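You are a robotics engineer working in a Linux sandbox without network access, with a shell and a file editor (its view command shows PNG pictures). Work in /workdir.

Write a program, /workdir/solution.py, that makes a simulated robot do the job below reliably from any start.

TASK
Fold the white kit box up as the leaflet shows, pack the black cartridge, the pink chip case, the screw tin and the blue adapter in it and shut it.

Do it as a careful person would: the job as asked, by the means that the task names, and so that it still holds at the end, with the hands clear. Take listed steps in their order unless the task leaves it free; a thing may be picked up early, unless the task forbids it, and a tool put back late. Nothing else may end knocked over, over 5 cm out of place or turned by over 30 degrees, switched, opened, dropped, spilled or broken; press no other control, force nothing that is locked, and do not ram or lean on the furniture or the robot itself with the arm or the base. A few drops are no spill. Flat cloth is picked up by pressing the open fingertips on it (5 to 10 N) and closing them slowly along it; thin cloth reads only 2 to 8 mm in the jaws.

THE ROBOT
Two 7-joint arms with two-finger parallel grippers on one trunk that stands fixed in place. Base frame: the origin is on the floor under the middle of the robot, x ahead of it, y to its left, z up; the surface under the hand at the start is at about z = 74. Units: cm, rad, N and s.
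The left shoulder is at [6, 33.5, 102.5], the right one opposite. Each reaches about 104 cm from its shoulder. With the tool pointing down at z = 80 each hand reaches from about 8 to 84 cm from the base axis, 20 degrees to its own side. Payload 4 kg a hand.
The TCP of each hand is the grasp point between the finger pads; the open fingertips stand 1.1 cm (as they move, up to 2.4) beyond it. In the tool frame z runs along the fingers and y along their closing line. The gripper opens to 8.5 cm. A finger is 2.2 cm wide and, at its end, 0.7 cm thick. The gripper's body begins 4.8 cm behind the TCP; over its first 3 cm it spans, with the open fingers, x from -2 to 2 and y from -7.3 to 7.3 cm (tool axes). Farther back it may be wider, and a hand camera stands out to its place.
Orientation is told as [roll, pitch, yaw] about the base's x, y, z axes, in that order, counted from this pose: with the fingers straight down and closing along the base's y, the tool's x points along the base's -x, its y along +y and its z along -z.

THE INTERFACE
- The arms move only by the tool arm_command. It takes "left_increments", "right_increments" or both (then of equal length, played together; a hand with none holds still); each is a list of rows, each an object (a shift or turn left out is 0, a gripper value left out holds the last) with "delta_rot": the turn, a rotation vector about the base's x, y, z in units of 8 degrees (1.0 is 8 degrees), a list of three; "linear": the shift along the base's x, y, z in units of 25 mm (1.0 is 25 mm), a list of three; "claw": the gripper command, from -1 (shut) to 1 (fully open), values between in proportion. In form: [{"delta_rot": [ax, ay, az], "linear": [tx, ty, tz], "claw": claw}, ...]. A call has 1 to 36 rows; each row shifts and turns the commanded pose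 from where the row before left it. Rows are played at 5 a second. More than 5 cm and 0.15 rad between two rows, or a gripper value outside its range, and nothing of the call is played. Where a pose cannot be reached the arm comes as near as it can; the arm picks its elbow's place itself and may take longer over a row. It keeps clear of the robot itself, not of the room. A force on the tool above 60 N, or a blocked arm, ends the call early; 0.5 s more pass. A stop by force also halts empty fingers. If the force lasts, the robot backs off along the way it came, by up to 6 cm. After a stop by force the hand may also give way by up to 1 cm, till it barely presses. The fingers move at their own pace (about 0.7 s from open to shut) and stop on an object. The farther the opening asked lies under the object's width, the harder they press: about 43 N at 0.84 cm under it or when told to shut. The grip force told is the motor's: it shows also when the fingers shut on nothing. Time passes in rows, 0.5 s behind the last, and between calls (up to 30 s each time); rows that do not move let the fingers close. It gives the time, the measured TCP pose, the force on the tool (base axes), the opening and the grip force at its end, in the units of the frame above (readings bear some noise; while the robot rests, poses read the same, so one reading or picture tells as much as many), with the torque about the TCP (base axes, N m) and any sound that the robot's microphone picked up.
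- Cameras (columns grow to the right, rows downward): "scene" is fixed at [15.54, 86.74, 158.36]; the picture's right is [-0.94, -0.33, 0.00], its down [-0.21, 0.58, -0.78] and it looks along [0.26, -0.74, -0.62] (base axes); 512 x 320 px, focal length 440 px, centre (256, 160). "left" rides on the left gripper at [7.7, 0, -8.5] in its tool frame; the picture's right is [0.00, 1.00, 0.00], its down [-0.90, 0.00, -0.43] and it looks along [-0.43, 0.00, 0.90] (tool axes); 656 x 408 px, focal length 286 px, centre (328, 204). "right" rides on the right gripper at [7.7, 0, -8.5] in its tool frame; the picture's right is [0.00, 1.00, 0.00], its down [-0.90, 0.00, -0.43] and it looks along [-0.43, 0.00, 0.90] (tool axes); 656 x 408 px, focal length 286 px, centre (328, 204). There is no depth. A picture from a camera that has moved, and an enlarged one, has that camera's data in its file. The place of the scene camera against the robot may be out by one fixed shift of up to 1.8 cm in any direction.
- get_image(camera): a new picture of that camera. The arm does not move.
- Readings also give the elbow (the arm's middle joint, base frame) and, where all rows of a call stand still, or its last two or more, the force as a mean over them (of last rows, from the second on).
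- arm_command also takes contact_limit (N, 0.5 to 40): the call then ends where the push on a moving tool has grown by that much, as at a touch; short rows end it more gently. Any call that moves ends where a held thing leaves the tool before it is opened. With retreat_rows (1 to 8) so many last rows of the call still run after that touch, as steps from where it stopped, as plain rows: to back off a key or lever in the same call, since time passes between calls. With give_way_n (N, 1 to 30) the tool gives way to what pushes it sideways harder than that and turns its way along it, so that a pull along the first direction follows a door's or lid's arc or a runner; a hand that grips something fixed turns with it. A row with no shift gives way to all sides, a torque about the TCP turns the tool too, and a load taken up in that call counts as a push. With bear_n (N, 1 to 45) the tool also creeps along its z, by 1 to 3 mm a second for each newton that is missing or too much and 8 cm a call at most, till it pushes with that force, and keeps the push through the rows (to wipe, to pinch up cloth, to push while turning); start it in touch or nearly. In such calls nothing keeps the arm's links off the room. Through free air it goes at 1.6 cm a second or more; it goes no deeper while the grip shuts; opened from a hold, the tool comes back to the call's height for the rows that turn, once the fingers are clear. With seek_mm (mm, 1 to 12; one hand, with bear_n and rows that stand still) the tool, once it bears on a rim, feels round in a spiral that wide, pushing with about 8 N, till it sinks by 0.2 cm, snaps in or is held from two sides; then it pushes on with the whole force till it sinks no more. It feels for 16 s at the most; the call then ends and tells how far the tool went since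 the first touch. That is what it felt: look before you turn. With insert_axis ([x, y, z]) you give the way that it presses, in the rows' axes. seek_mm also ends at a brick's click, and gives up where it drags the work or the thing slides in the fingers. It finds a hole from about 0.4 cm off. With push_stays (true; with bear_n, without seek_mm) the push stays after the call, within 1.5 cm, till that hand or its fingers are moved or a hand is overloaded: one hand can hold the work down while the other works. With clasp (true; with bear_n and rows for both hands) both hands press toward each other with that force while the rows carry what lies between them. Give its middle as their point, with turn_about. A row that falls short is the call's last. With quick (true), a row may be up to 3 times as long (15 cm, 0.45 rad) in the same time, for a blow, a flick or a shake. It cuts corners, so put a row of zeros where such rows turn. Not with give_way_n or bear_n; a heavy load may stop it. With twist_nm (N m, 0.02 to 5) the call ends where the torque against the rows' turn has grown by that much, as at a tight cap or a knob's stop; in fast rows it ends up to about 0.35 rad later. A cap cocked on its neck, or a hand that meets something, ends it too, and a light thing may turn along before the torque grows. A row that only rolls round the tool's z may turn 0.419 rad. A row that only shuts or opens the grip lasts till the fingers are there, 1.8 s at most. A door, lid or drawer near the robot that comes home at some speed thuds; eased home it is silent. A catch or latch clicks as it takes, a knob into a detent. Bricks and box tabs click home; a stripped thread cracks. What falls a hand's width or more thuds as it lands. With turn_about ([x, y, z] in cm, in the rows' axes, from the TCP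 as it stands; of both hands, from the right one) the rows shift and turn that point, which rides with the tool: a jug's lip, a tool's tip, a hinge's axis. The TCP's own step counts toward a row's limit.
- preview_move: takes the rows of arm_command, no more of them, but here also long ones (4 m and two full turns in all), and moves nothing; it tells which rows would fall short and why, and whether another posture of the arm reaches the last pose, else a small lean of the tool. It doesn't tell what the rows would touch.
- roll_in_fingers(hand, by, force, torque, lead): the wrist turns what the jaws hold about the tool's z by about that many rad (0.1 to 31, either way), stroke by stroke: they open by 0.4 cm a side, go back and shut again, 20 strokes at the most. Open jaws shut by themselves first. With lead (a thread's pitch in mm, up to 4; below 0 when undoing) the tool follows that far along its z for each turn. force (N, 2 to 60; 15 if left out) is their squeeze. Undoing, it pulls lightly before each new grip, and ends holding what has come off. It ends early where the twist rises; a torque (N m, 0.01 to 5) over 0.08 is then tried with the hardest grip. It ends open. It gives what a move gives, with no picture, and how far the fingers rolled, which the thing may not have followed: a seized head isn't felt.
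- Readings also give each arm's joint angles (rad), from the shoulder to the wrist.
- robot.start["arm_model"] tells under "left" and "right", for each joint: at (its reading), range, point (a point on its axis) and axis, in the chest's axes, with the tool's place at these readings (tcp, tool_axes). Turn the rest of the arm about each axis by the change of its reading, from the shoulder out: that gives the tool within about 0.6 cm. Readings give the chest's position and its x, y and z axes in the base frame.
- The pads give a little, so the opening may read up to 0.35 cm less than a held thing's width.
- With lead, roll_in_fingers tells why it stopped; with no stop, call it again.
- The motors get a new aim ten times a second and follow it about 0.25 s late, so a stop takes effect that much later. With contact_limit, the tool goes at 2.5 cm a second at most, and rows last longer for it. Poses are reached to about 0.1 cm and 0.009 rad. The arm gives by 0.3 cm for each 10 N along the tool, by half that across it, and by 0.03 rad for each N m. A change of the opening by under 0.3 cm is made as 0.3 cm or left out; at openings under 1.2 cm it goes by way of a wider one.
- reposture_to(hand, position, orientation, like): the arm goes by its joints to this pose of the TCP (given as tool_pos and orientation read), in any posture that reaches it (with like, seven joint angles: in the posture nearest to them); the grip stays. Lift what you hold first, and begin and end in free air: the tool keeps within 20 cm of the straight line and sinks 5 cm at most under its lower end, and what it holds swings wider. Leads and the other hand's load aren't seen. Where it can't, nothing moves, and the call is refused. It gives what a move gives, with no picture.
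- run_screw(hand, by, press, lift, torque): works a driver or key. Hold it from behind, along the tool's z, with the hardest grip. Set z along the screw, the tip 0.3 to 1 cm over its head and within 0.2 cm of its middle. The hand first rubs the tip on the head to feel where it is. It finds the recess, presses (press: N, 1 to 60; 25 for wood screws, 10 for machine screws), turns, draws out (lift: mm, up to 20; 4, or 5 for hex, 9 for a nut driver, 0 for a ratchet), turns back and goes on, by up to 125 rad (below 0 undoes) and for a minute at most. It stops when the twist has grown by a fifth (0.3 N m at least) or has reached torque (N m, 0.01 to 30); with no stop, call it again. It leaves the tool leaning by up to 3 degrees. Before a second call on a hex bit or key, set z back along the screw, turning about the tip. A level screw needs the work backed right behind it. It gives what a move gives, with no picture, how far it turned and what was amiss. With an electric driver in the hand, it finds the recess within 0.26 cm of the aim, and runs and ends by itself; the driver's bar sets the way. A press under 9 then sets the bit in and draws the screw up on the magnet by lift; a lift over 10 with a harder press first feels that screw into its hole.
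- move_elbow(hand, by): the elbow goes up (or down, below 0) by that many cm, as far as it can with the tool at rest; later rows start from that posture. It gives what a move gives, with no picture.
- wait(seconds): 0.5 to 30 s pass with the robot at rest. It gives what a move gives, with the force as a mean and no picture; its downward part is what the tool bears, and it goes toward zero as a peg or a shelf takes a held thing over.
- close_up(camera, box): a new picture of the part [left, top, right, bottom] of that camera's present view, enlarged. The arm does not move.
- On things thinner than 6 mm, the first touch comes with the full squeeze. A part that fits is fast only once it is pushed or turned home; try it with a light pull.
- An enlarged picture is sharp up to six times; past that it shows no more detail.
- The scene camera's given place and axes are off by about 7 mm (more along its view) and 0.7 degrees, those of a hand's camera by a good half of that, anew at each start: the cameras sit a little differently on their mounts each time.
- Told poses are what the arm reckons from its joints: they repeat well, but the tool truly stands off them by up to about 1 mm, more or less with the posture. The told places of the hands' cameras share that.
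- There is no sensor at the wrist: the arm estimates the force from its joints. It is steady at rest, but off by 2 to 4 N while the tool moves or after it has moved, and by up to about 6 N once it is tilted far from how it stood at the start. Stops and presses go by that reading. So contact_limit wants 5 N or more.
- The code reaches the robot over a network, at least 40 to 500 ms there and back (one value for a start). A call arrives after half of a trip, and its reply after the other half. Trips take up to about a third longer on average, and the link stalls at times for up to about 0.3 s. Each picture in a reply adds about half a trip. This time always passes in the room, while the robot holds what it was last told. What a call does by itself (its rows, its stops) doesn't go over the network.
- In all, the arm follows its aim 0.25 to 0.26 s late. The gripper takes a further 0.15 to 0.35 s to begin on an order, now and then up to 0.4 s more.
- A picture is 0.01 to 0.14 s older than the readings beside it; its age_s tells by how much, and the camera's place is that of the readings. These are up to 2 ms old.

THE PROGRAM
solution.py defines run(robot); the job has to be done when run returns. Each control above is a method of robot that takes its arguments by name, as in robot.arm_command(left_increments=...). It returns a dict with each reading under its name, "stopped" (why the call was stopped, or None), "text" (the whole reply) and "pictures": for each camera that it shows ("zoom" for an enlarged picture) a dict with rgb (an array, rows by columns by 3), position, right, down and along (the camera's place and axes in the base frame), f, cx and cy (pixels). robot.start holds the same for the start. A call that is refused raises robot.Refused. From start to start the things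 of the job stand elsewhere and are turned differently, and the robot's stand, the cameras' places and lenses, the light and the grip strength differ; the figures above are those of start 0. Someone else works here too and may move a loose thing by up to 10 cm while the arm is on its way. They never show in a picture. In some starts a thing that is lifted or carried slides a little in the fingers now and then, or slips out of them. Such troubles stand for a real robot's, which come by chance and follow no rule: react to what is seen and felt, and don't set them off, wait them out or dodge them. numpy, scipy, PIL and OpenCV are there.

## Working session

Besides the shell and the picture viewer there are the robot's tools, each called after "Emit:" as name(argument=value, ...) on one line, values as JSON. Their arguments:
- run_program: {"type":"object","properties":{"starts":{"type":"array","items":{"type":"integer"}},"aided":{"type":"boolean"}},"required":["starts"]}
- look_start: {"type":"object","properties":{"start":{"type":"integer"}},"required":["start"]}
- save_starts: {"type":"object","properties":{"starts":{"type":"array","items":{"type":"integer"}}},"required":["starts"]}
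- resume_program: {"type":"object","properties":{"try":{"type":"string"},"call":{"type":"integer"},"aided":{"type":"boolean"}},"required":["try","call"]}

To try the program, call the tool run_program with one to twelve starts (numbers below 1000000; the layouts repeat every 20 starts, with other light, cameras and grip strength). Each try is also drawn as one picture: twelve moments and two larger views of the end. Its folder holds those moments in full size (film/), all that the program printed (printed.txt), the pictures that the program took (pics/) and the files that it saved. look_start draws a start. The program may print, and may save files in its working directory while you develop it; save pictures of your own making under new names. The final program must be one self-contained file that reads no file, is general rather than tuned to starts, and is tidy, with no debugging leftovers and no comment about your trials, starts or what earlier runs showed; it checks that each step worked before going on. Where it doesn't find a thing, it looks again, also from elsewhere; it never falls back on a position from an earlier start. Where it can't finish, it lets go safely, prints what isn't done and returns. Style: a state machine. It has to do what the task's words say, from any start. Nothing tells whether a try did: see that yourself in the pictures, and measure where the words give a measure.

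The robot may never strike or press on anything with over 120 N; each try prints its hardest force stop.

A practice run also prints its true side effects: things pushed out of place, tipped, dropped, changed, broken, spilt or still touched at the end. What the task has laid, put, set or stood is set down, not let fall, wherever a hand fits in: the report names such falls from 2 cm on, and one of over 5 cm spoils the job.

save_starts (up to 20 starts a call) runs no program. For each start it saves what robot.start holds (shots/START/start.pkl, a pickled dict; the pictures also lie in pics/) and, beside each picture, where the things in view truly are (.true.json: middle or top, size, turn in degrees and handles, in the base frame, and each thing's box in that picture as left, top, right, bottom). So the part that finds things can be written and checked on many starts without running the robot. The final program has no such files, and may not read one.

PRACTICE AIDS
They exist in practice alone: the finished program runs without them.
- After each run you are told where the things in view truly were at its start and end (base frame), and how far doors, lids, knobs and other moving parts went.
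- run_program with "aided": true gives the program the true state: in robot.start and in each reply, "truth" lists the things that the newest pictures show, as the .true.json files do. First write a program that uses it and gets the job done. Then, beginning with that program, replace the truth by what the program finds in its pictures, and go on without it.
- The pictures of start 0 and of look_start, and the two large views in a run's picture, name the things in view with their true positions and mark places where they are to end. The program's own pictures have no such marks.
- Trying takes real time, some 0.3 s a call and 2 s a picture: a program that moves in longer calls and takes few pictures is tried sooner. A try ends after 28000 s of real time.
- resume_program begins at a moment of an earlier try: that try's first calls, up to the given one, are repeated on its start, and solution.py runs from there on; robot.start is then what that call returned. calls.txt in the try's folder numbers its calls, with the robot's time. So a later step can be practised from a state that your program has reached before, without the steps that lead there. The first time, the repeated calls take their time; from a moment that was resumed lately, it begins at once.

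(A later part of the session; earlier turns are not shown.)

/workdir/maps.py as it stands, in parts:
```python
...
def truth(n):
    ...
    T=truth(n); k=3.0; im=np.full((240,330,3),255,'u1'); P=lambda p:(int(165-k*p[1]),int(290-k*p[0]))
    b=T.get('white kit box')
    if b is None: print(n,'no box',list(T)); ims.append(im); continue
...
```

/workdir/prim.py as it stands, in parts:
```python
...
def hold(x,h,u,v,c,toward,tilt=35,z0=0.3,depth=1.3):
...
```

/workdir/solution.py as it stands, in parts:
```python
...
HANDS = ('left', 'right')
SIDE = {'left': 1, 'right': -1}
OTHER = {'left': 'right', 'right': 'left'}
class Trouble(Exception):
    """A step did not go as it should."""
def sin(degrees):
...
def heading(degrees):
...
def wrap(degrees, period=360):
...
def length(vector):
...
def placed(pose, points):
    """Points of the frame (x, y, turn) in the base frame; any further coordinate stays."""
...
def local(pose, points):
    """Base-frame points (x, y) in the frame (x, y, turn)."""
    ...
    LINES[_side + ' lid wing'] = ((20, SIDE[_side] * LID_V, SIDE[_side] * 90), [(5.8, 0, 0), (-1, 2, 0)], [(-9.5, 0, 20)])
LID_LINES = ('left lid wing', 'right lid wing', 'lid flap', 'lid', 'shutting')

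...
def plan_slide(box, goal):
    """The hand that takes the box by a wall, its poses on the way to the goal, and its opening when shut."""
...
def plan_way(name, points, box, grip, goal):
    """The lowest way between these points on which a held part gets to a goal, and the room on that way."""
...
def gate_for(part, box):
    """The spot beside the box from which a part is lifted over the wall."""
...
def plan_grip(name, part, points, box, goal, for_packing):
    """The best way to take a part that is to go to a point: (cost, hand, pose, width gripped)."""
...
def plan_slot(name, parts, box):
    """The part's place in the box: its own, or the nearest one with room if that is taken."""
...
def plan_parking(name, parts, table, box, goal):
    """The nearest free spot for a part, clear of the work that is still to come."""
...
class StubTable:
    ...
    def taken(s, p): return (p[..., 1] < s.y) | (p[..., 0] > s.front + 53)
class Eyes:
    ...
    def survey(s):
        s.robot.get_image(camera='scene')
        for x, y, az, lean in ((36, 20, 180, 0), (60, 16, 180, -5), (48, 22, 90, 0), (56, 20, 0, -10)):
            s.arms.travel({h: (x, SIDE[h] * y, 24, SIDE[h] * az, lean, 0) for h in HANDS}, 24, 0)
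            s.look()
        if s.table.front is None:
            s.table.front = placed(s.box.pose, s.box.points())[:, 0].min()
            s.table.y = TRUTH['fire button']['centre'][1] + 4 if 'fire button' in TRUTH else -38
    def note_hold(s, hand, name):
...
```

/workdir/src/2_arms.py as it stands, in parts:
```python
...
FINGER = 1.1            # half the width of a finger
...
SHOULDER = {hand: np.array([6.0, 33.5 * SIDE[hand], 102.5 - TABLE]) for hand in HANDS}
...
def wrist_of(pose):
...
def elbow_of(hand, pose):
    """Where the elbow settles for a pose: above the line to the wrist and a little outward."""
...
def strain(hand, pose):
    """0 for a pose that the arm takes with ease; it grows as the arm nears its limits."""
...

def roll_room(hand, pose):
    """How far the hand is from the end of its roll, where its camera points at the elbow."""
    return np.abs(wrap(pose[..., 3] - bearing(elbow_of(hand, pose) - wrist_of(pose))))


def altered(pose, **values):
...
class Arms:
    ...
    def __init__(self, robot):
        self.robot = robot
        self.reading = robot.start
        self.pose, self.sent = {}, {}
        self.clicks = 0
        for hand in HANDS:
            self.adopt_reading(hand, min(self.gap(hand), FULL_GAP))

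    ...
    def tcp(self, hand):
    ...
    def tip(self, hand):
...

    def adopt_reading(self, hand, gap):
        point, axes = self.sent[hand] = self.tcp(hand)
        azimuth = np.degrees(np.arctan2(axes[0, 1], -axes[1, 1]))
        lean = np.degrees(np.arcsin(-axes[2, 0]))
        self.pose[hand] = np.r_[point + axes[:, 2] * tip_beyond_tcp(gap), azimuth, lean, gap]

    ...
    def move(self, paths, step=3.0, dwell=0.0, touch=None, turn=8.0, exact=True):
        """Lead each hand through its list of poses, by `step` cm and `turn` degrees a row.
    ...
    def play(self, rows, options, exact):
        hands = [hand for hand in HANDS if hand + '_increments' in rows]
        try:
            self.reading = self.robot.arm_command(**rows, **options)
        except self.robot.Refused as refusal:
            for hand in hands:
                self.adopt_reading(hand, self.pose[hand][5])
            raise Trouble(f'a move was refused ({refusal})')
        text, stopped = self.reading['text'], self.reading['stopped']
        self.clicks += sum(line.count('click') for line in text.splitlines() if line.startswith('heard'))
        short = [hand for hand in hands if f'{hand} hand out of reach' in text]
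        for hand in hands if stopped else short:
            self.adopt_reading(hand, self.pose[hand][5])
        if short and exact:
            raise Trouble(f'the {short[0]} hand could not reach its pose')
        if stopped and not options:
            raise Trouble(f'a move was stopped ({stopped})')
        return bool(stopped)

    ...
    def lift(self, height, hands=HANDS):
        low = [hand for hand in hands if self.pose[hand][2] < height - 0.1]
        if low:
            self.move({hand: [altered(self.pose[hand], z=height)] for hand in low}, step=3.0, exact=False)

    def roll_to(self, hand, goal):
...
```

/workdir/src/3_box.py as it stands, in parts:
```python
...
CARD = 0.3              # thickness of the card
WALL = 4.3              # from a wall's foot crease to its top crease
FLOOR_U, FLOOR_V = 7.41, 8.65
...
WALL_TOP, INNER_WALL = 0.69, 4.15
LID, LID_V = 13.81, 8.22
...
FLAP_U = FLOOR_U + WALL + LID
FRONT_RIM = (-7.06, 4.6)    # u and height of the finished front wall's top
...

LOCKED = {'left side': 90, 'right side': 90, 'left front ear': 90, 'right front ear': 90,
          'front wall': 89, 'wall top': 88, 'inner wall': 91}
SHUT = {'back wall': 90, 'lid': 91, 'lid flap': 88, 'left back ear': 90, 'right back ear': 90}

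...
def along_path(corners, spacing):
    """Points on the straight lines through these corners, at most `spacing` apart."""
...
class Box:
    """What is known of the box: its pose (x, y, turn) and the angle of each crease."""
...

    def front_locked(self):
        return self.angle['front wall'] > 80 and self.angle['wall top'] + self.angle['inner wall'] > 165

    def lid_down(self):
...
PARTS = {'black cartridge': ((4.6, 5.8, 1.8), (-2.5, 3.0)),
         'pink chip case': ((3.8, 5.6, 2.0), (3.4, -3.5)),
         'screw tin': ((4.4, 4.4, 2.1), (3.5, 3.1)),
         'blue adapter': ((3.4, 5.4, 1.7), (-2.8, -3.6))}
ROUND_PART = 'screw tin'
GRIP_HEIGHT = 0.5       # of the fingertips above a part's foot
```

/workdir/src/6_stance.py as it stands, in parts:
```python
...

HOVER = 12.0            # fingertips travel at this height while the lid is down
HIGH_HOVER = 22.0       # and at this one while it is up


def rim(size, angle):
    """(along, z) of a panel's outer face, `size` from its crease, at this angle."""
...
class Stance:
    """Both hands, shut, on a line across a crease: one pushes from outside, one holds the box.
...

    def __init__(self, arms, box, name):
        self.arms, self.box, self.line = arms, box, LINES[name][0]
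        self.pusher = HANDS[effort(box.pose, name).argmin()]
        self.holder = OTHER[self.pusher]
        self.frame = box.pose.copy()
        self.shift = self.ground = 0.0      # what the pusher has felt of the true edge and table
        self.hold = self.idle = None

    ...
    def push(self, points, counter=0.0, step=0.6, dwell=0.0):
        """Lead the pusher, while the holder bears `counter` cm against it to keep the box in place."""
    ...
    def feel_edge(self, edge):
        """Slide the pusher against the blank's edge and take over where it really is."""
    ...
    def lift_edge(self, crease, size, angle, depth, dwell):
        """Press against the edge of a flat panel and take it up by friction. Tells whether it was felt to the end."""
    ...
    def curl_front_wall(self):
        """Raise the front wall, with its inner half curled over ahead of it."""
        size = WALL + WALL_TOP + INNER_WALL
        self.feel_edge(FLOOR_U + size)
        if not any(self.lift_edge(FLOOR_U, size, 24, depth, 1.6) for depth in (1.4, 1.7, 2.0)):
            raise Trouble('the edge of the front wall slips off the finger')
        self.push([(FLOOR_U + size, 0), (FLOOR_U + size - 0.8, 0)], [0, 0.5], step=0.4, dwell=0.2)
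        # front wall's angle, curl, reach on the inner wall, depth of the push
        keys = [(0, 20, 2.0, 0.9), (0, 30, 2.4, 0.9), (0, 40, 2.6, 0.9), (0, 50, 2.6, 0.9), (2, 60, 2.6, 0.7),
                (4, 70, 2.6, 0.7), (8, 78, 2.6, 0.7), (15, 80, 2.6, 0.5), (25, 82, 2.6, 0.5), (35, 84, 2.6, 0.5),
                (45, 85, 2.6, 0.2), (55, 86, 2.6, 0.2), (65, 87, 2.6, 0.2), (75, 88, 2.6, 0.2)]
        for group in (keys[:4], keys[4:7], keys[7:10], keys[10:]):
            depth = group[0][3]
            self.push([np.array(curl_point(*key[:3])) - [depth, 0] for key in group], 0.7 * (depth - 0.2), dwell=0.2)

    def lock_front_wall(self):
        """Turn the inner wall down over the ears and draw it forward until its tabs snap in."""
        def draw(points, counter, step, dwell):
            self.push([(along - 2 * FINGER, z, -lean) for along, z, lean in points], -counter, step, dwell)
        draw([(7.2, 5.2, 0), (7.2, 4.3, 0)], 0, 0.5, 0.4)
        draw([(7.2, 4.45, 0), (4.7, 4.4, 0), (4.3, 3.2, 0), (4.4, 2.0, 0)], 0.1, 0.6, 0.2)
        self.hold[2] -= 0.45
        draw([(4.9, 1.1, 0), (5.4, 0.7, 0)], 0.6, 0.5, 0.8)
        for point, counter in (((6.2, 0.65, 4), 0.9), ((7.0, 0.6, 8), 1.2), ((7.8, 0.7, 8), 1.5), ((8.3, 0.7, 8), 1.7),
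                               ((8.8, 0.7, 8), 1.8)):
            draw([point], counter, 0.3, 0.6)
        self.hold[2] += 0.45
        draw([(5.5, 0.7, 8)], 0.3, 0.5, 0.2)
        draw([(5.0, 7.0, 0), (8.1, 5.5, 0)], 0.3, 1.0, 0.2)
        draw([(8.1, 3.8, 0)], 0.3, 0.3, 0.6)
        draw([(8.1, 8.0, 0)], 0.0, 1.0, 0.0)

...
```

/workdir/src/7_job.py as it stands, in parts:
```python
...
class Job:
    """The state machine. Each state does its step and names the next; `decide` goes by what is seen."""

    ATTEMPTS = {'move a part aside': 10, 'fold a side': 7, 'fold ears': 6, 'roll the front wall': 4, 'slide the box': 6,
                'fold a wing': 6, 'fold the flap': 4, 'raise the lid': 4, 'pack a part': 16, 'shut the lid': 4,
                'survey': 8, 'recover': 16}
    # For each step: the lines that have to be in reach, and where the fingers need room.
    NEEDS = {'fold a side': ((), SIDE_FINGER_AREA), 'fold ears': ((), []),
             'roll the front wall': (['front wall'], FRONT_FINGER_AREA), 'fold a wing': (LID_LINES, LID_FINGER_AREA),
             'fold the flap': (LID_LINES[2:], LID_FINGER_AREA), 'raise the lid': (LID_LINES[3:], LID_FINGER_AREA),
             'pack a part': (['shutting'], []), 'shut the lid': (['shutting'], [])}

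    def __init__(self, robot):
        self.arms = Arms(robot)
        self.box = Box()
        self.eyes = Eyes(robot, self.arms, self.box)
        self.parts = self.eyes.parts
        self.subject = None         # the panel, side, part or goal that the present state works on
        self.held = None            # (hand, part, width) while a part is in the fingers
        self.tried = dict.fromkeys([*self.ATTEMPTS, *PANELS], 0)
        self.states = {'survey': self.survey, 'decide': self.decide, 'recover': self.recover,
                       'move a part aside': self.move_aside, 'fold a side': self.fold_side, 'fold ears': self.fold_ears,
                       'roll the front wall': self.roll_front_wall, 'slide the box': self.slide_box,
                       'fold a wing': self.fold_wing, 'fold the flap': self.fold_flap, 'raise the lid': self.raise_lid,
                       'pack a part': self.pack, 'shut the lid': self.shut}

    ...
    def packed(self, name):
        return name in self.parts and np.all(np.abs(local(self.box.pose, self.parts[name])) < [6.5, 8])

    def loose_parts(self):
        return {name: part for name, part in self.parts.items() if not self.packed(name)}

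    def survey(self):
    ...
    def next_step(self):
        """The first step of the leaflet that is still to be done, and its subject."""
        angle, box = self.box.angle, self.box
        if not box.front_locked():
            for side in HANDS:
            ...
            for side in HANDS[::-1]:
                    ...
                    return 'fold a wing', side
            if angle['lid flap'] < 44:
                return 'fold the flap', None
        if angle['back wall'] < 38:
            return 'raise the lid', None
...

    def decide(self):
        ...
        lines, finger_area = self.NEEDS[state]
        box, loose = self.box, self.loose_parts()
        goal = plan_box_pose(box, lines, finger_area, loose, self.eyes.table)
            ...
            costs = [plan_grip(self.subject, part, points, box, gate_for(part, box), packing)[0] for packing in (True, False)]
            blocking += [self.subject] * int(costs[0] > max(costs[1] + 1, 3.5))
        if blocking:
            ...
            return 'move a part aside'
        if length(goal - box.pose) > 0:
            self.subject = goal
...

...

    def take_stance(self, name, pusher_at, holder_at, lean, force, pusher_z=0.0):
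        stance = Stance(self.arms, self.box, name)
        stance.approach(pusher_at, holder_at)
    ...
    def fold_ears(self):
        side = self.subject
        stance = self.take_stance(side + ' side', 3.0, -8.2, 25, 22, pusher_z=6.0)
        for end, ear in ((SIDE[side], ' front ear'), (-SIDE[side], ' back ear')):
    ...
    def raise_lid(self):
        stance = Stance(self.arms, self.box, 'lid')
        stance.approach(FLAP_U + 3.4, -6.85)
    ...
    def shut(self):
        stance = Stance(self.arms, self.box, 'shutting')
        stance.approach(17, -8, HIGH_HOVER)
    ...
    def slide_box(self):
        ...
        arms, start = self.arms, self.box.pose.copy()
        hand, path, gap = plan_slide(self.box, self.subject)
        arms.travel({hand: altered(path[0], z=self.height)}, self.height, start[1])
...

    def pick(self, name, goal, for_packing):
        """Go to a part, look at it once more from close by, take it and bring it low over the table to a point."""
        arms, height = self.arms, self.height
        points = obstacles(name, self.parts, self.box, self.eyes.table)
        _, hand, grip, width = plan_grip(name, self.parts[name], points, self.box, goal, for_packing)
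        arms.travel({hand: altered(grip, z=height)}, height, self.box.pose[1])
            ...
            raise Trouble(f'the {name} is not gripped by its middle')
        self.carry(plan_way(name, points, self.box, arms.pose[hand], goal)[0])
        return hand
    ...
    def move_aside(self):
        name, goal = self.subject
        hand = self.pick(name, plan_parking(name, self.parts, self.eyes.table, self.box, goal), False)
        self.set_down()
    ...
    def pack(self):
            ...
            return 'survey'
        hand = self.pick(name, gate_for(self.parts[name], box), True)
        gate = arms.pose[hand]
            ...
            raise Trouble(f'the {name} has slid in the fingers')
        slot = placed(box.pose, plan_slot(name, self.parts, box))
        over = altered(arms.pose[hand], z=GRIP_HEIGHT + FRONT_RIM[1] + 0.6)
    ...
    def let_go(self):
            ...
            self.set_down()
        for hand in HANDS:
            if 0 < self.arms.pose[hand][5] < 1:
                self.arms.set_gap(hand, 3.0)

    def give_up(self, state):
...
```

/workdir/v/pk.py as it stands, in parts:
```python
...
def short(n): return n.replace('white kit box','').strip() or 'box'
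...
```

```bash
cd /workdir; cp -r src /tmp/src_046; python3 - <<'E'
def sub(f,a,b):
    s=open(f).read(); assert s.count(a)==1,(f,a,s.count(a)); open(f,'w').write(s.replace(a,b))
A='src/2_arms.py'
sub(A,'''def roll_room(hand, pose):''','''def room_between(poses):
    """How near the middle lines of the two arms come to each other, with the hands in these poses."""
    joints = {hand: (SHOULDER[hand], elbow_of(hand, pose), wrist_of(pose), pose[..., :3]) for hand, pose in poses.items()}
    rooms = []
    for hand, (_, elbow, wrist, _) in joints.items():
        other = joints[OTHER[hand]]
        for point, (start, end) in product((wrist, (wrist + elbow) / 2), zip(other, other[1:])):
            share = np.sum((point - start) * (end - start), -1) / length(end - start) ** 2
            rooms.append(length(point - start - np.clip(share, 0, 1)[..., None] * (end - start)))
    return np.min(rooms, 0)


def roll_room(hand, pose):''')
sub(A,'''        self.clicks = 0
''','''        self.missed = {hand: [] for hand in HANDS}      # poses at which a hand fell short
        self.clicks = 0
''')
sub(A,'''    def adopt_reading(self, hand, gap):''','''    def strain(self, hand, pose):
        """A pose's strain, and more of it near where this hand has fallen short before."""
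        offsets = [length(wrist_of(pose) - wrist_of(missed)) + 0.05 * np.abs(wrap(pose[..., 3] - missed[3]))
                   for missed in self.missed[hand]]
        return strain(hand, pose) + sum(5 * np.maximum(1 - offset / 14, 0) for offset in offsets)

    def adopt_reading(self, hand, gap):''')
sub(A,'''        for hand in hands if stopped else short:
            self.adopt_reading(hand, self.pose[hand][5])
        if short and exact:
''','''        for hand in hands if stopped or short else ():
            self.adopt_reading(hand, self.pose[hand][5])
        if short and exact:
            self.missed[short[0]].append(self.pose[short[0]])
''')
sub(A,'''        low = [hand for hand in hands if self.pose[hand][2] < height - 0.1]
        if low:
            self.move({hand: [altered(self.pose[hand], z=height)] for hand in low}, step=3.0, exact=False)
''','''        """Draw the hands straight up; one after the other where the arms are in each other's way."""
        for group in [hands] + 2 * [[hand] for hand in hands]:
            low = [hand for hand in group if self.pose[hand][2] < height - 0.3]
            if low:
                self.move({hand: [altered(self.pose[hand], z=height)] for hand in low}, step=3.0, exact=False)
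                self.catch_up(low)
        if min(self.pose[hand][2] for hand in hands) < 7:
            raise Trouble('a hand cannot be lifted clear')

    def catch_up(self, hands):
        """Go on from where these free hands are, if that is not where they were sent."""
        for hand in hands:
            if length(self.tcp(hand)[0] - self.sent[hand][0]) > 0.3:
                self.adopt_reading(hand, self.pose[hand][5])
''')
sub(A,'''        for hand in HANDS:
            if length(self.tcp(hand)[0] - self.sent[hand][0]) > 0.15:
                self.adopt_reading(hand, self.pose[hand][5])
        if any(''','''        self.catch_up(HANDS)
        if any(''')
E
cat > src/5_plan.py <<'E'
# ------------------------------------------------------------------------------------ planning

HOVER = 12.0            # fingertips travel at this height while the lid is down
HIGH_HOVER = 22.0       # and at this one while it is up
ARM_ROOM = 12.0         # between the middle lines of the two arms

# A job for both hands on one line: the line's origin (u, v) and direction in the box frame, then pairs of
# poses (distance along the line, height, lean, distance to its left) of the pushing hand and of the holding one.
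LINES = {'front wall': ((0, 0, 180), [((18.7, HOVER, 0), (-4.6, HOVER, 0)), ((19.5, 0, 0), (-4.6, 0, 20)),
                                      ((12, 5, 0), (-4.6, 0, 20)), ((3.2, 2, 0), (-4.6, 0, 20)),
                                      ((7, HOVER, 0), (-4.6, HOVER, 20))]),
         'lid flap': ((FLAP_U, 0, 0), [((5.6, HOVER, 0), (-9.6, HOVER, 0)), ((5.8, 0, 0), (-9.6, 0, 20)),
                                       ((0, 2, 0), (-9.6, 0, 20))]),
         'lid': ((0, 0, 0), [((30, HOVER, 0), (-8, HOVER, 0)), ((30, 0, 0), (-7.8, 4, 30)), ((15.5, 2, 35), (-7.8, 4, 30)),
                             ((15.3, 12, 25), (-7.8, 4, 30))]),
         'shutting': ((0, 0, 0), [((18, HIGH_HOVER, 0), (-9, HIGH_HOVER, 0)), ((15.4, 4, 35), (-7.8, 4, 30)),
                                  ((7.5, 5, 10), (-7, 5, 0))])}
for _side in HANDS:
    _foot = (0, SIDE[_side] * FLOOR_V, SIDE[_side] * 90)
    LINES[_side + ' side'] = (_foot, [((6.5, HOVER, 0), (-9.3, HOVER, 0)), ((6.6, 0, 0), (-9.2, 0, 25)),
                                      ((-1.5, 2, 0), (-9.2, 0, 25))])
    LINES[_side + ' ears'] = (_foot, [((4.1, HOVER, 0), (-9.3, HOVER, 0))] + [
        ((along, z, 8, end * across), (-9.2, 0, 25)) for end in (1, -1) for along, z, across in ((3.4, 8, 10.3), (1, 1.4, 11.4),
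                                                                                                 (-3.9, 1.4, 8))])
    LINES[_side + ' lid wing'] = ((20, SIDE[_side] * LID_V, SIDE[_side] * 90), [
        ((5.6, HOVER, 0), (-9.6, HOVER, 0)), ((5.8, 0, 0), (-9.6, 0, 20)), ((-1.5, 1, 0), (-9.6, 0, 20))])
TRAY_LINES = ('left ears', 'right ears', 'front wall')
LID_LINES = ('left lid wing', 'right lid wing', 'lid flap', 'lid', 'shutting')

# Areas are lists of rectangles (u from, u to, half width).
TRAY_AREA = [(-11, 13, 10.3)]
LID_AREA = [(12, 25, 12.5), (25, 29.5, 8.5)]
BLANK_AREA = [(-17.5, 13, 13.5)] + LID_AREA
SIDE_FINGER_AREA = [(-1.8, 1.8, 16.6)]
FRONT_FINGER_AREA = [(-20.3, -16, 2)]
LID_FINGER_AREA = [(5, 15, 12.5), (18.2, 21.8, 15.4), (29, 33, 2.2)]
HAND_AREA = [(-6, 1, 18), (29, 36, 4)]      # to be kept clear of things that are not the job's


def line_pose(box_pose, line, along, z, lean=0.0, across=0.0, facing=0.0):
    """The pose of a shut hand on a line, its camera standing out along it (or back, with facing 180)."""
    box_pose = np.asarray(box_pose, float)
    point = placed(box_pose, placed(line, (along, across, z)))
    azimuth = box_pose[..., 2] + line[2] + facing
    return np.concatenate([point, np.stack([azimuth, lean + 0 * azimuth, 0 * azimuth], -1)], -1)


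def footprint(box):
    return TRAY_AREA + LID_AREA * int(box.lid_down()) if box.front_locked() else BLANK_AREA


def area_points(area, spacing=2.0):
    grids = [np.meshgrid(np.linspace(first, last, int((last - first) / spacing) + 2),
                         np.linspace(-half, half, int(2 * half / spacing) + 2)) for first, last, half in area]
    return np.concatenate([np.stack(grid, -1).reshape(-1, 2) for grid in grids])


def area_distance(area, points):
    """From points (u, v) to the nearest of an area's rectangles."""
    u, v = points[..., 0], np.abs(points[..., 1])
    return np.min([np.hypot(np.maximum(np.maximum(first - u, u - last), 0), np.maximum(v - half, 0))
                   for first, last, half in area], 0)


def part_outline(name, pose):
    """Points round a part's top; its pose's turn is the direction of its length."""
    width, size, height = PARTS[name][0]
    ring = heading(np.arange(0, 361, 45.0))
    if name != ROUND_PART:
        ring = np.round(ring)
    return placed(pose, along_path(np.c_[ring * [size / 2, width / 2], np.full(9, height)], 1.0))


def clearance(poses, points, held=0.0):
    """Least room between these points and an upright hand that comes down into each of these poses.

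    `held` is the length of a part between the fingers.
    """
    poses = np.atleast_2d(poses)[:, None]
    x, y = np.moveaxis(local(poses[..., [0, 1, 3]], points), -1, 0)
    y, half, rise = np.abs(y), poses[..., 5] / 2, points[:, 2] - poses[..., 2]
    # from which height on, x from and to, half width
    solids = [(-0.1, -FINGER, FINGER, half + 1.3), (2.8, -2, 2, half + 2.3), (5.5, -2, 2, 7.3), (10, -5.3, 10.3, 4.6)]
    solids += [(-0.7, -held / 2, held / 2, half + 0.45)] * (held > 0)
    room = [np.where(rise > z, np.maximum(np.maximum(first - x, x - last), y - wide), 99) for z, first, last, wide in solids]
    return np.min(room, (0, 2))


def follow_part(grip, name, part):
    """A planned grip, moved to where the part is now seen."""
    turn = 0 if name == ROUND_PART else wrap(part[2] - grip[3], 90)
    return altered(grip, x=part[0], y=part[1], azimuth=grip[3] + turn)


class Planner:
    """Chooses hands, grips, ways and places by what the arms can reach and by what stands about."""

    def __init__(self, arms, box, parts, table):
        self.arms, self.box, self.parts, self.table = arms, box, parts, table

    def effort(self, box_pose, name):
        """How awkward a job is with the left hand pushing, and with the right."""
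        line, pairs = LINES[name]
        costs = []
        for pusher in HANDS:
            holder = OTHER[pusher]
            poses = {hand: np.array([line_pose(box_pose, line, *key, facing=facing) for key in keys])
                     for hand, keys, facing in zip((pusher, holder), zip(*pairs), (0, 180))}
            crossing = (wrist_of(poses['right'][1]) - wrist_of(poses['left'][1]))[..., 1]
            costs.append(sum(self.arms.strain(hand, poses[hand]).max(0) for hand in HANDS)
                         + 2 * np.maximum(ARM_ROOM - room_between(poses).min(0), 0)
                         + 0.2 * np.maximum(crossing - 4, 0) + 0.002 * crossing)
        return np.array(costs)

    def pusher(self, name):
        return HANDS[self.effort(self.box.pose, name).argmin()]

    def awkwardness(self, hand, poses):
        return np.max(self.arms.strain(hand, poses) + 0.05 * np.maximum(35 - roll_room(hand, poses), 0))

    def in_the_way(self, name, goal, finger_area):
        """Whether a loose part lies where the box slides to its goal, or where the fingers then work."""
        box, outline = self.box, part_outline(name, self.parts[name])

        def touches(area, pose):
            return area_distance(area, local(pose[..., None, :], outline)).min(-1) < 0.1
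        slides = length(goal - box.pose) > 0
        passed = [touches(footprint(box), box.pose + share * (goal - box.pose)) & slides for share in (0.25, 0.5, 0.75, 1)]
        return np.any(passed + [touches(area, goal) for area in [finger_area] if area], 0) & (not box.holds(self.parts[name]))

    def box_pose(self, lines, finger_area):
        """The pose nearest to the box's own in which these lines are in easy reach and have room."""
        box = self.box
        slack = 1.5 if box.front_locked() else 2.0
        if all(self.effort(box.pose, name).min() < slack for name in lines):
            return box.pose
        steps = np.meshgrid(np.arange(-21, 12.1, 1.5), np.arange(-16, 16.1, 2.0), np.arange(-49, 49.1, 7.0))
        steps = np.stack(steps, -1).reshape(-1, 3)
        goals = box.pose + steps
        stays = length(steps) == 0
        cost = 0.1 * length(steps[:, :2]) + 0.02 * np.abs(steps[:, 2]) - 3 * stays
        cost += 3 * sum(np.maximum(self.effort(goals, name).min(0) - slack * stays, 0) for name in lines)
        feet = box.points()
        feet = feet[feet[:, 2] < 0.5][::6, :2]
        cost += 5 * np.maximum(self.table.front - placed(goals[:, None], feet)[..., 0].min(1), 0) * ~stays
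        cost += sum(4.0 * self.in_the_way(name, goals, finger_area) for name in self.parts)
        best = np.union1d(np.argsort(cost)[:1500], np.flatnonzero(stays))
        covered = [(goals[best], footprint(box) + HAND_AREA[:1 + box.lid_down()] * int(box.front_locked())),
                   (box.pose + steps[best] / 2, footprint(box))]
        cost = cost[best] + sum(0.7 * self.table.taken(placed(poses[:, None], area_points(area))).sum(1)
                                for poses, area in covered)
        return goals[best[cost.argmin()]]

    def slide(self, goal):
        """The hand that takes the box by a wall, its poses on the way to the goal, and its opening when shut."""
        if self.box.front_locked():
            walls, gap = [(FRONT_RIM[0], 0, 90)], 0.85
        else:
            walls, gap = [(0, SIDE[side] * FLOOR_V, 0) for side in HANDS], 0.1
        poses = np.linspace(self.box.pose, goal, 6)
        options = [(hand, line_pose(poses, wall, 0, 2.6, facing=facing)) for hand, wall, facing in product(HANDS, walls, (0, 180))]
        hand, path = min(options, key=lambda option: self.awkwardness(*option) - 0.002 * SIDE[option[0]] * option[1][0, 1])
        path[:, 5] = 3.8
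        return hand, path, gap

    def obstacles(self, name):
        """Points on all that stands near a part or the box, but for that part."""
        box, things = self.box, self.table.things
        near = np.minimum(length(things[:, :2] - self.parts[name][:2]), length(things[:, :2] - box.pose[:2])) < 25
        return np.concatenate([placed(box.pose, box.points()), things[near]]
                              + [part_outline(other, part) for other, part in self.parts.items() if other != name])

    def way(self, name, points, grip, goal):
        """The lowest way between these points on which a held part gets to a goal, and the room on that way."""
        u, v = local(self.box.pose, grip)
        corners = [[]] + [[placed(self.box.pose, (u, np.sign(v) * max(abs(v), wide)))] for wide in (15, 20)]
        ways = [[altered(grip, x=x, y=y, z=grip[2] + lift) for x, y in [grip[:2]] + corner + [goal]]
                for lift in (1.0, 2.7) for corner in corners]
        rooms = [min(clearance(along_path(way, 2)[1:], points, PARTS[name][0][1]).min(), 0.8) for way in ways]
        return ways[np.argmax(rooms)], max(rooms)

    def gate(self, name):
        """The spot beside the box from which a part is lifted over the wall."""
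        return placed(self.box.pose, (-2.5, 14.5 * np.sign(local(self.box.pose, self.parts[name])[1])))

    def grip(self, name, goal, for_packing):
        """The best way to take a part that is to go to a point: (cost, hand, pose, width gripped)."""
        box, part, size, points = self.box, self.parts[name], PARTS[name][0], self.obstacles(name)
        options = []
        for offset in range(0, 360, 30 if name == ROUND_PART else 180 if for_packing else 90):
            width = size[offset // 90 % 2]
            grips = [np.r_[part[:2], GRIP_HEIGHT, part[2] + offset, 0, width + spare] for spare in (2.2, 1.3)]
            rooms = np.minimum(clearance(grips, points), 0.6)
            grip = grips[rooms.argmax()]
            way, room = self.way(name, points, altered(grip, gap=width - 0.9), goal)
            for hand, lean in product(HANDS, (0,) if for_packing else (0, -15, -30, 15)):
                tilt = np.array([0, 0, FINGER * abs(sin(lean)), 0, lean, 0])
                cost = 10 * (0.6 - rooms.max()) + 5 * (0.8 - room) + self.awkwardness(hand, way + tilt) + 0.1 * abs(lean)
                cost += 0.02 * max(SIDE[hand] * (box.pose[1] - part[1]), 0) + 0.001 * abs(wrap(grip[3] - box.pose[2] - 180))
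                options.append((cost, hand, grip + tilt, width))
        return min(options, key=lambda option: option[0])

    def slot(self, name):
        """The part's place in the box: its own, or the nearest one with room if that is taken."""
        (width, size, _), slot = PARTS[name]
        pose = self.box.pose
        spots = slot + np.stack(np.meshgrid(np.arange(-7, 7.1, 0.25), np.arange(-8, 8.1, 0.25)), -1).reshape(-1, 2)
        spots = spots[(np.abs(spots[:, 0] - 0.3) + size / 2 < 6.2) & (np.abs(spots[:, 1]) + width / 2 < 5.6)]
        poses = np.c_[placed(pose, spots), np.tile([GRIP_HEIGHT + CARD, pose[2] + 180, 0, width], (len(spots), 1))]
        others = [part_outline(other, part) for other, part in self.parts.items() if other != name]
        room = clearance(poses, np.concatenate(others), size) if others else 1
        return poses[np.argmin(length(spots - slot) + 10 * np.maximum(0.6 - room, 0)), :2]

    def parking(self, name, goal):
        """The nearest free spot for a part, clear of the work that is still to come with the box at this goal."""
        box, part = self.box, self.parts[name]
        offsets = np.stack(np.meshgrid(*[np.arange(-30, 30.1, 1.0)] * 2), -1).reshape(-1, 2)
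        spots = part[:2] + offsets
        fingers = LID_FINGER_AREA + (SIDE_FINGER_AREA + FRONT_FINGER_AREA) * (not box.front_locked())
        room = [area_distance(footprint(box), local(pose, spots)) for pose in np.linspace(box.pose, goal, 5)]
        room += [area_distance(fingers, local(goal, spots)), spots[:, 0] - self.table.front + 1]
        room += [length(spots - pose[:2]) - 5 for other, pose in self.parts.items() if other != name]
        cost = length(offsets) + 30 * np.maximum(4.5 - np.min(room, 0), 0)
        cost += 10 * self.table.taken(spots[:, None] + area_points([(-4, 4, 4)])).sum(1)
        cost += 20 * (local(goal, spots)[:, 1] * local(box.pose, part)[1] < 0)
        cost += 10 * np.min([self.arms.strain(hand, np.c_[spots + [2, 0], np.zeros((len(spots), 4))]) for hand in HANDS], 0)
        return spots[cost.argmin()]


E
python3 - <<'E'
def sub(f,a,b):
    s=open(f).read(); assert s.count(a)==1,(f,a,s.count(a)); open(f,'w').write(s.replace(a,b))
B='src/3_box.py'; S='src/6_stance.py'; J='src/7_job.py'
sub(B,'''    def front_locked(self):''','''    def holds(self, part):
        return bool(self.front_locked() and np.all(np.abs(local(self.pose, part)) < [6.5, 8]))

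    def front_locked(self):''')
sub(S,'''HOVER = 12.0            # fingertips travel at this height while the lid is down
HIGH_HOVER = 22.0       # and at this one while it is up


''','')
sub(S,'''    def __init__(self, arms, box, name):
        self.arms, self.box, self.line = arms, box, LINES[name][0]
        self.pusher = HANDS[effort(box.pose, name).argmin()]
        self.holder = OTHER[self.pusher]
''','''    def __init__(self, arms, box, name, pusher):
        self.arms, self.box, self.line = arms, box, LINES[name][0]
        self.pusher, self.holder = pusher, OTHER[pusher]
''')
sub(S,'''        self.feel_edge(FLOOR_U + size)
        if not any(self.lift_edge(FLOOR_U, size, 24, depth, 1.6) for depth in (1.4, 1.7, 2.0)):
            raise Trouble('the edge of the front wall slips off the finger')
        self.push([(FLOOR_U + size, 0), (FLOOR_U + size - 0.8, 0)], [0, 0.5], step=0.4, dwell=0.2)
''','''        if self.box.front_edge_height() < 1.3:
            self.feel_edge(FLOOR_U + size)
            if not any(self.lift_edge(FLOOR_U, size, 24, depth, 1.6) for depth in (1.4, 1.7, 2.0)):
                raise Trouble('the edge of the front wall slips off the finger')
        self.push([(FLOOR_U + size, 0), (FLOOR_U + size - 0.8, 0)], [0, 0.5], step=0.4, dwell=0.2)
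''')
sub(B,'''    def front_locked(self):''','''    def front_edge_height(self):
        slopes = np.cumsum([self.angle[name] for name in ('front wall', 'wall top', 'inner wall')])
        return sin(slopes) @ [WALL, WALL_TOP, INNER_WALL] + 4 * (slopes[-1] > 90)

    def front_locked(self):''')
sub(S,'''        for point, counter in (((6.2, 0.65, 4), 0.9), ((7.0, 0.6, 8), 1.2), ((7.8, 0.7, 8), 1.5), ((8.3, 0.7, 8), 1.7),
                               ((8.8, 0.7, 8), 1.8)):
            draw([point], counter, 0.3, 0.6)
        self.hold[2] += 0.45
        draw([(5.5, 0.7, 8)], 0.3, 0.5, 0.2)
        draw([(5.0, 7.0, 0), (8.1, 5.5, 0)], 0.3, 1.0, 0.2)
''','''        draw([(6.2, 0.65, 4)], 0.9, 0.3, 0.6)
        clicks, ground = self.arms.clicks, self.ground
        for more in (0.0, 0.4, 0.8):
            for along, counter in ((7.0, 1.2), (7.8, 1.5), (8.4, 1.7), (9.0, 1.85)):
                draw([(along + more, 0.65, 8)], counter + more / 3, 0.3, 0.6)
                rise = self.arms.tip(self.pusher)[2] - self.arms.pose[self.pusher][2]
                self.ground = ground - 0.6 * max(rise, 0)
            self.ground = ground
            draw([(5.5, 0.7, 8)], 0.3, 0.5, 0.2)
            if self.arms.clicks >= clicks + 2:
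                break
        self.hold[2] += 0.45
        draw([(5.0, 7.0, 0), (8.1, 5.5, 0)], 0.3, 1.0, 0.2)
''')
sub(J,"""'fold ears': ((), []),""","""'fold ears': (TRAY_LINES, []),""")
sub(J,"""(['front wall'], FRONT""","""(TRAY_LINES[2:], FRONT""")
sub(J,'''        self.parts = self.eyes.parts
''','''        self.parts = self.eyes.parts
        self.plan = Planner(self.arms, self.box, self.parts, self.eyes.table)
''')
sub(J,'''        return name in self.parts and np.all(np.abs(local(self.box.pose, self.parts[name])) < [6.5, 8])

    def loose_parts(self):
        return {name: part for name, part in self.parts.items() if not self.packed(name)}
''','''        return name in self.parts and self.box.holds(self.parts[name])
''')
s=open(J).read(); a=s.index('        box, loose = self.box, self.loose_parts()'); b=s.index('            blocking += [self.subject]')
s=s[:a]+'''        goal = self.plan.box_pose(lines, finger_area)
        blocking = [name for name in self.parts if self.plan.in_the_way(name, goal, finger_area)]
        if state == 'pack a part' and self.subject in self.parts:
            costs = [self.plan.grip(self.subject, self.plan.gate(self.subject), packing)[0] for packing in (True, False)]
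'''+s[b:]
for x,y in (("length(goal - box.pose) > 0","length(goal - self.box.pose) > 0"),
 ("Stance(self.arms, self.box, name)","self.stance_for(name)"),("Stance(self.arms, self.box, 'lid')","self.stance_for('lid')"),("Stance(self.arms, self.box, 'shutting')","self.stance_for('shutting')"),
 ("    def take_stance(","    def stance_for(self, name):\n        return Stance(self.arms, self.box, name, self.plan.pusher(name))\n\n    def take_stance("),
 ("self.take_stance(side + ' side', 3.0","self.take_stance(side + ' ears', 3.0"),
 ("plan_slide(self.box, self.subject)","self.plan.slide(self.subject)"),
 ("""        points = obstacles(name, self.parts, self.box, self.eyes.table)
        _, hand, grip, width = plan_grip(name, self.parts[name], points, self.box, goal, for_packing)""","        _, hand, grip, width = self.plan.grip(name, goal, for_packing)"),
 ("plan_way(name, points, self.box, arms.pose[hand], goal)","self.plan.way(name, self.plan.obstacles(name), arms.pose[hand], goal)"),
 ("plan_parking(name, self.parts, self.eyes.table, self.box, goal)","self.plan.parking(name, goal)"),
 ("gate_for(self.parts[name], box)","self.plan.gate(name)"),
 ("placed(box.pose, plan_slot(name, self.parts, box))","self.plan.slot(name)")):
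    assert s.count(x)==1,x; s=s.replace(x,y)
open(J,'w').write(s)
E
cat > v/dry.py <<'E'
"kinematic dry run of the planner"
import sys; sys.path.insert(0,'.')
from solution import *
import solution
from maps import truth
np.set_printoptions(precision=1,suppress=True,linewidth=200)
import time
class A(Arms):
    def __init__(s): s.missed={h:[] for h in HANDS}
for n in range(20):
    t=truth(n); b=t['white kit box']; box=Box(); box.pose=np.array([*b['centre'][:2],b['yaw']+90.]); parts={k:np.array([*t[k]['centre'][:2],t[k]['yaw']+90.]) for k in PARTS if k in t}
    tb=StubTable(); tb.front=placed(box.pose,box.points())[:,0].min(); tb.y=t['fire button']['centre'][1]+4 if 'fire button' in t else -38
    P=Planner(A(),box,parts,tb); ef=lambda L:'['+' '.join(f'{P.pusher(l)[0]}{max(P.effort(box.pose,l).min(),0):.1f}'.replace('0.0','') for l in L)+']'
    o=f'{n} {box.pose} '+ef(['left side','right side']); t0=time.time()
    for state,ang in (('fold a side',{}),('fold ears',{'left side':80,'right side':80}),('roll the front wall',{'left front ear':82,'right front ear':82,'left back ear':82,'right back ear':82}),('fold a wing',LOCKED),('fold the flap',{'left lid wing':94,'right lid wing':94}),('pack a part',{'lid flap':53,'back wall':47,'lid':36})):
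        box.angle.update(ang); lines,fa=Job.NEEDS[state]
        for it in range(5):
            goal=P.box_pose(lines,fa)
            bl=[k for k in parts if P.in_the_way(k,goal,fa)]
            if bl:
                k=bl[0]; sp=P.parking(k,goal); c=P.grip(k,sp,False); o+=f' park {k[:4]}{length(sp-parts[k][:2]):.0f}'+(f' c{c[0]:.1f}' if c[0]>1 else ''); parts[k][:2]=sp
            elif length(goal-box.pose)>0:
                h,p,g=P.slide(goal); o+=f' SL({state[5:9]}){goal}'+(f'aw{P.awkwardness(h,p):.1f}' if P.awkwardness(h,p)>.3 else ''); box.pose=goal
            else: break
        if state in('fold ears','fold a wing'): o+=' '+ef(lines)
    for k in PARTS:
        if k in parts:
            c=P.grip(k,P.gate(k),True); parts[k]=np.r_[P.slot(k),box.pose[2]]; o+=f' {c[1][0]}{c[0]:.0f}'
    print(o,'%.0fs'%(time.time()-t0))
E
./build stub; python3 v/dry.py
```

```text
0 [ 43.8  -5.9 -10. ] [l r] park blue3 [l r l] SL(a wi)[ 37.8  -1.9 -24. ] [l r r r r] l0 l0 r0 r0 1s
1 [ 48.1   2.3 -35. ] [l r] [l r l] park scre8 SL(a wi)[ 42.1  10.3 -70. ] [l r r r r] l1 l0 r0 r0 1s
2 [40.   1.7 20. ] [l r] [l r r] [l r l2.2 l l] l0 l0 r0 r0 1s
3 [46.3 -1.2  7. ] [l r] [l r r] park pink4 SL(a wi)[38.8  0.8 21. ] [l r l1.2 l l] l2 r0 r0 r0 1s
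4 [44.4  4.5  2. ] [l r] [l r r] SL(a wi)[36.9  2.5 23. ] [l r l0.1 l l] l1 l2 r0 r0 1s
5 [42.6 -6.8 11. ] [l r] park blue3 [l r r] SL(a wi)[ 39.6  -0.8 -24. ] [l r r0.5 r0.3 r0.3] l0 l0 r0 r0 1s
6 [ 41.1   6.1 106. ] [r l] [r l0.6 r] [r l l0.4 l1.2 l1.0] l0 l0 r0 r0 0s
7 [53.7 -4.5  0. ] [l r] SL(ears)[ 55.2  -6.5 -14. ] [l0.6 r l0.8] SL(a wi)[ 46.2   9.5 -63. ] SL(a wi)[  56.7    9.5 -112. ] [r l r r r] l0 l12 r7 r7 2s
8 [ 53.6  -8.6 -20. ] [l r] [l1.8 r l] park blac5 SL(a wi)[ 46.1   7.4 -69. ] park blac4 SL(a wi)[ 46.1  17.4 -69. ] [l r r r r] l0 l0 r1 r3 2s
9 [ 37.9 -13.  -12. ] [l r] SL(ears)[ 42.4  -9.  -33. ] [l r0.1 l] SL(a wi)[ 36.4  -5.  -26. ] [l r r r r] l0 r3 r0 l1 1s
10 [ 44.5  -4.  -36. ] [l r] [l r l] SL(a wi)[ 41.5  10.  -71. ] [l r r r r] l0 l0 r0 r0 1s
11 [41.9 -1.6  0. ] [l r] park blue2 [l r l] SL(a wi)[ 37.4  -3.6 -28. ] [l r r r r] l0 l0 l0 l0 1s
12 [45.1  3.5 99. ] [r l0.3] park pink3 [r l3.1 r] [r l2.4 l l l] l0 l0 r0 r0 1s
13 [49.2 -6.2 -9. ] [l r] [l r l] SL(a wi)[ 41.7  -0.2 -23. ] [l r0.4 r1.9 r0.9 r0.8] r0 l1 r0 r2 2s
14 [51.9 -6.9 17. ] [l r] [l r r2.9] SL(a wi)[ 45.9 -16.9  66. ] [l r l l l] l12 l1 r0 r0 2s
15 [41.4 -2.5 25. ] [l r] [l r r] park blue6 SL(a wi)[ 36.9  -2.5 -24. ] [l r r r r] l0 l0 r0 r1 1s
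16 [ 48.2  -5.9 -16. ] [l r] [l r l] SL(a wi)[40.7  0.1 26. ] [l r l0.2 l0.9 l0.9] l0 l1 r0 r0 1s
17 [44.6 -3.1 15. ] [l r] [l r r] SL(a wi)[ 44.6 -13.1  64. ] [l r0.5 l l l] l0 l1 r0 r0 1s
18 [ 49.4 -14.6  29. ] [l r] [l r r2.2] SL(a wi)[ 44.9 -22.6  57. ] [l r l l l] l3 r1 l0 r0 2s
19 [ 39.9 -13.1  -8. ] [l r] SL(ears)[ 44.4 -11.1  -8. ] [l r l] SL(a wi)[ 35.4  -5.1 -29. ] [l r r r r] r0 l0 r0 r2 1s
```

```bash
cd /workdir; python3 - <<'E'
def sub(f,a,b):
    s=open(f).read(); assert s.count(a)==1,(f,a,s.count(a)); open(f,'w').write(s.replace(a,b))
def cut(f,a,b,new):
    s=open(f).read(); i=s.index(a); j=s.index(b,i); open(f,'w').write(s[:i]+new+s[j:])
P='src/5_plan.py'; J='src/7_job.py'
sub(P,"LID_LINES = ('left lid wing', 'right lid wing', 'lid flap', 'lid', 'shutting')","LID_LINES = ('left lid wing', 'right lid wing', 'lid flap', 'lid', 'packing', 'shutting')\nGATES = [(-2.5, 14.5), (-2.5, -14.5), (-13.0, 0.0)]     # where a part may be lifted to go over a wall")
sub(P,'''        """How awkward a job is with the left hand pushing, and with the right."""
''','''        """How awkward a job is with the left hand pushing, and with the right."""
        if name == 'packing':
            poses = np.array([line_pose(box_pose, (*slot, 180), 0, 6) for _, slot in PARTS.values()])
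            return np.array([sum(self.arms.strain(hand, poses).max(0) for hand in HANDS)] * 2)
''')
sub(P,'''        slack = 1.5 if box.front_locked() else 2.0
        if all(self.effort(box.pose, name).min() < slack for name in lines):
            return box.pose
        steps = np.meshgrid(np.arange(-21, 12.1, 1.5), np.arange(-16, 16.1, 2.0), np.arange(-49, 49.1, 7.0))
''','''        if all(self.effort(box.pose, name).min() < 1 for name in lines):
            return box.pose
        steps = np.meshgrid(np.arange(-21, 12.1, 1.5), np.arange(-22, 22.1, 2.0), np.arange(-84, 84.1, 7.0))
''')
sub(P,"- 3 * stays\n","- stays\n")
sub(P,"- slack * stays, 0)","- stays, 0)")
sub(P,'''        return goals[best[cost.argmin()]]
''','''        return goals[min(zip(cost, best), key=lambda option: option[0] + (
            option[0] < cost.min() + 2 and not stays[option[1]] and self.awkwardness(*self.slide(goals[option[1]])[:2])
        ) + 9 * (option[0] >= cost.min() + 2))[1]]
''')
cut(P,'''        return goals[min(zip(cost, best)''','''    def slide(self''','''        cost, best = np.sort(cost)[:40], best[np.argsort(cost)[:40]]
        cost += [self.awkwardness(*self.slide(goal)[:2]) for goal in goals[best]] * ~stays[best]
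        return goals[best[cost.argmin()]]

''')
cut(P,"    def way(self","    def slot(self",'''    def way(self, name, hand, grip, goals, points):
        """The best way between these points on which a held part gets low over the table to one of the goals: (cost, poses)."""
        (u, v), pose = local(self.box.pose, grip), self.box.pose
        back = 36 if self.box.lid_down() else 21
        front = -14 if self.box.front_locked() else -23
        detours = [[]] + [detour for side in (1, -1) for detour in (
            [(u, 15 * side)], [(u, 20 * side)], [(back, 19 * side)], [(front, 15 * side)],
            [(back, v), (back, 19 * side)], [(front, v), (front, 15 * side)])]
        options = []
        for goal, detour, lift in product(goals, detours, (1.0, 2.7)):
            corners = [grip[:2]] + [placed(pose, corner) for corner in detour] + [goal]
            way = np.array([altered(grip, x=x, y=y, z=grip[2] + lift) for x, y in corners])
            options.append((self.awkwardness(hand, way) + 0.02 * length(np.diff(corners, axis=0)).sum() + 0.2 * (lift - 1), way))
        best = np.inf, None
        for cost, way in sorted(options, key=lambda option: option[0]):
            if cost < best[0]:
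                cost += 5 * max(0.8 - clearance(along_path(way, 2)[1:], points, PARTS[name][0][1]).min(), 0)
                best = min(best, (cost, way), key=lambda option: option[0])
        return best

    def gates(self):
        return placed(self.box.pose, GATES)

    def grip(self, name, goals, for_packing):
        """The best way to take a part that is to go to one of these goals: (cost, hand, pose, width gripped)."""
        box, part, size, points = self.box, self.parts[name], PARTS[name][0], self.obstacles(name)
        options = []
        for offset in range(0, 360, 30 if name == ROUND_PART else 180 if for_packing else 90):
            width = size[offset // 90 % 2]
            grips = [np.r_[part[:2], GRIP_HEIGHT, part[2] + offset, 0, width + spare] for spare in (2.2, 1.3)]
            rooms = np.minimum(clearance(grips, points), 0.6)
            for hand, lean in product(HANDS, (0,) if for_packing else (0, -15, -30, 15)):
                grip = grips[rooms.argmax()] + [0, 0, FINGER * abs(sin(lean)), 0, lean, 0]
                cost = 10 * (0.6 - rooms.max()) + 0.1 * abs(lean) + 0.02 * max(SIDE[hand] * (box.pose[1] - part[1]), 0)
                cost += for_packing * (self.awkwardness(hand, line_pose(box.pose, (*PARTS[name][1], 180), 0, 6))
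                                       + 0.001 * abs(wrap(grip[3] - box.pose[2] - 180)))
                options.append((cost, self.awkwardness(hand, grip), hand, grip, width))
        best = np.inf,
        for cost, least, hand, grip, width in sorted(options, key=lambda option: option[0] + option[1])[:10]:
            if cost + least < best[0]:
                cost += self.way(name, hand, altered(grip, gap=width - 0.9), goals, points)[0]
                best = min(best, (cost, hand, grip, width), key=lambda option: option[0])
        return best

''')
sub(J,"self.plan.grip(self.subject, self.plan.gate(self.subject), packing)","self.plan.grip(self.subject, self.plan.gates(), packing)")
sub(J,"max(costs[1] + 1, 3.5)","max(costs[1] + 1, 4)")
sub(J,"def pick(self, name, goal, for_packing):","def pick(self, name, goals, for_packing):")
sub(J,"low over the table to a point.","low over the table to one of the goals.")
sub(J,"self.plan.grip(name, goal, for_packing)","self.plan.grip(name, goals, for_packing)")
sub(J,"self.plan.way(name, self.plan.obstacles(name), arms.pose[hand], goal)[0]","self.plan.way(name, hand, arms.pose[hand], goals, self.plan.obstacles(name))[1]")
sub(J,"self.plan.parking(name, goal), False","[self.plan.parking(name, goal)], False")
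sub(J,"self.plan.gate(name), True","self.plan.gates(), True")
sub(J,"'pack a part': (['shutting'], []), 'shut the lid': (['shutting'], [])","'pack a part': (LID_LINES[4:], []), 'shut the lid': (LID_LINES[5:], [])")
sub('v/dry.py',"P.grip(k,sp,False)","P.grip(k,[sp],False)")
sub('v/dry.py',"P.grip(k,P.gate(k),True);","P.grip(k,P.gates(),True); c2=P.grip(k,P.gates(),False); o+=f' ({c2[0]:.0f})'*int(c[0]>3);")
E
./build stub; python3 v/dry.py
```

```text
0 [ 43.8  -5.9 -10. ] [l r] park blue3 [l r l] SL(a wi)[ 37.8  -1.9 -24. ] [l r r r l r] l1 l0 r1 r1 2s
1 [ 48.1   2.3 -35. ] [l r] [l r l] park scre8 SL(a wi)[ 42.1  10.3 -70. ] [l r r r l r] l2 l1 r1 r1 4s
2 [40.   1.7 20. ] [l r] [l r r] SL(a wi)[40.   1.7 27. ] [l0.4 r l l0.1 l l0.1] l0 l1 r0 r1 2s
3 [46.3 -1.2  7. ] [l r] [l r r] park pink11 SL(a wi)[40.3 -7.2 77. ] [l r l l l l] l1 l1 r1 l0 4s
4 [44.4  4.5  2. ] [l r] [l r r] SL(a wi)[36.9  2.5 23. ] [l r l0.1 l l l] l2 l1 r0 r0 3s
5 [42.6 -6.8 11. ] [l r] park blue3 [l r r] SL(a wi)[ 41.1   9.2 -73. ] [l r r r l r] r1 r0 r1 r1 2s
6 [ 41.1   6.1 106. ] [r l] [r l0.6 r] [r l l0.4 l1.2 l l1.0] l0 l0 r1 r1 3s
7 [53.7 -4.5  0. ] [l r] SL(ears)[ 55.2  -6.5 -14. ] [l0.6 r l0.8] SL(a wi)[ 47.7  15.5 -70. ] [l2.1 r r r l r] l0 (4) l13 r1 r1 5s
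8 [ 53.6  -8.6 -20. ] [l r] SL(ears)[ 53.6  -8.6 -13. ] [l r l] SL(a wi)[ 46.1 -16.6  64. ] [l r0.3 l l l l] l2 l1 r1 r1 3s
9 [ 37.9 -13.  -12. ] [l r] SL(ears)[ 42.4  -9.  -33. ] [l r0.1 l] SL(a wi)[ 36.4  -5.  -26. ] [l r r r l r] l0 (0) r3 r1 l2 3s
10 [ 44.5  -4.  -36. ] [l r] [l r l] SL(a wi)[ 41.5  10.  -71. ] [l r r r l r] l1 l1 r1 r1 2s
11 [41.9 -1.6  0. ] [l r] park blue2 [l r l] SL(a wi)[ 37.4  -3.6 -28. ] [l r r r l r] l1 l0 l1 l1 2s
12 [45.1  3.5 99. ] [r l0.3] park pink3 SL(ears)[42.1  3.5 71. ] [l r0.6 r] SL(a wi)[40.6 -8.5 78. ] [l r l l l l] l1 l1 r1 r1 3s
13 [49.2 -6.2 -9. ] [l r] [l r l] SL(a wi)[ 41.7   9.8 -79. ] [l r r r l r] r1 l2 r1 r1 2s
14 [51.9 -6.9 17. ] [l r] SL(ears)[51.9 -6.9 31. ] [l r r] SL(a wi)[ 45.9 -16.9  59. ] [l r0.1 l l l l] l1 l1 r2 r1 3s
15 [41.4 -2.5 25. ] [l r] [l r r] park blue6 SL(a wi)[ 36.9  -2.5 -24. ] [l r r r l r] l1 l0 r0 r2 3s
16 [ 48.2  -5.9 -16. ] [l r] [l r l] park scre5 SL(a wi)[ 45.2 -15.9  61. ] [l r l l l l] l1 l1 r1 r1 3s
17 [44.6 -3.1 15. ] [l r] [l r r] SL(a wi)[ 43.1  12.9 -69. ] [l r r r l r] l1 l1 r1 r2 2s
18 [ 49.4 -14.6  29. ] [l r] SL(ears)[ 47.9 -14.6  36. ] [l r r] park pink8 SL(a wi)[ 44.9 -16.6  64. ] [l r l l l l] l1 r2 l1 r1 5s
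19 [ 39.9 -13.1  -8. ] [l r] SL(ears)[ 44.4 -11.1  -8. ] [l r l] SL(a wi)[ 35.4  -5.1 -29. ] [l r r r l r] r1 l0 r1 r1 3s
```

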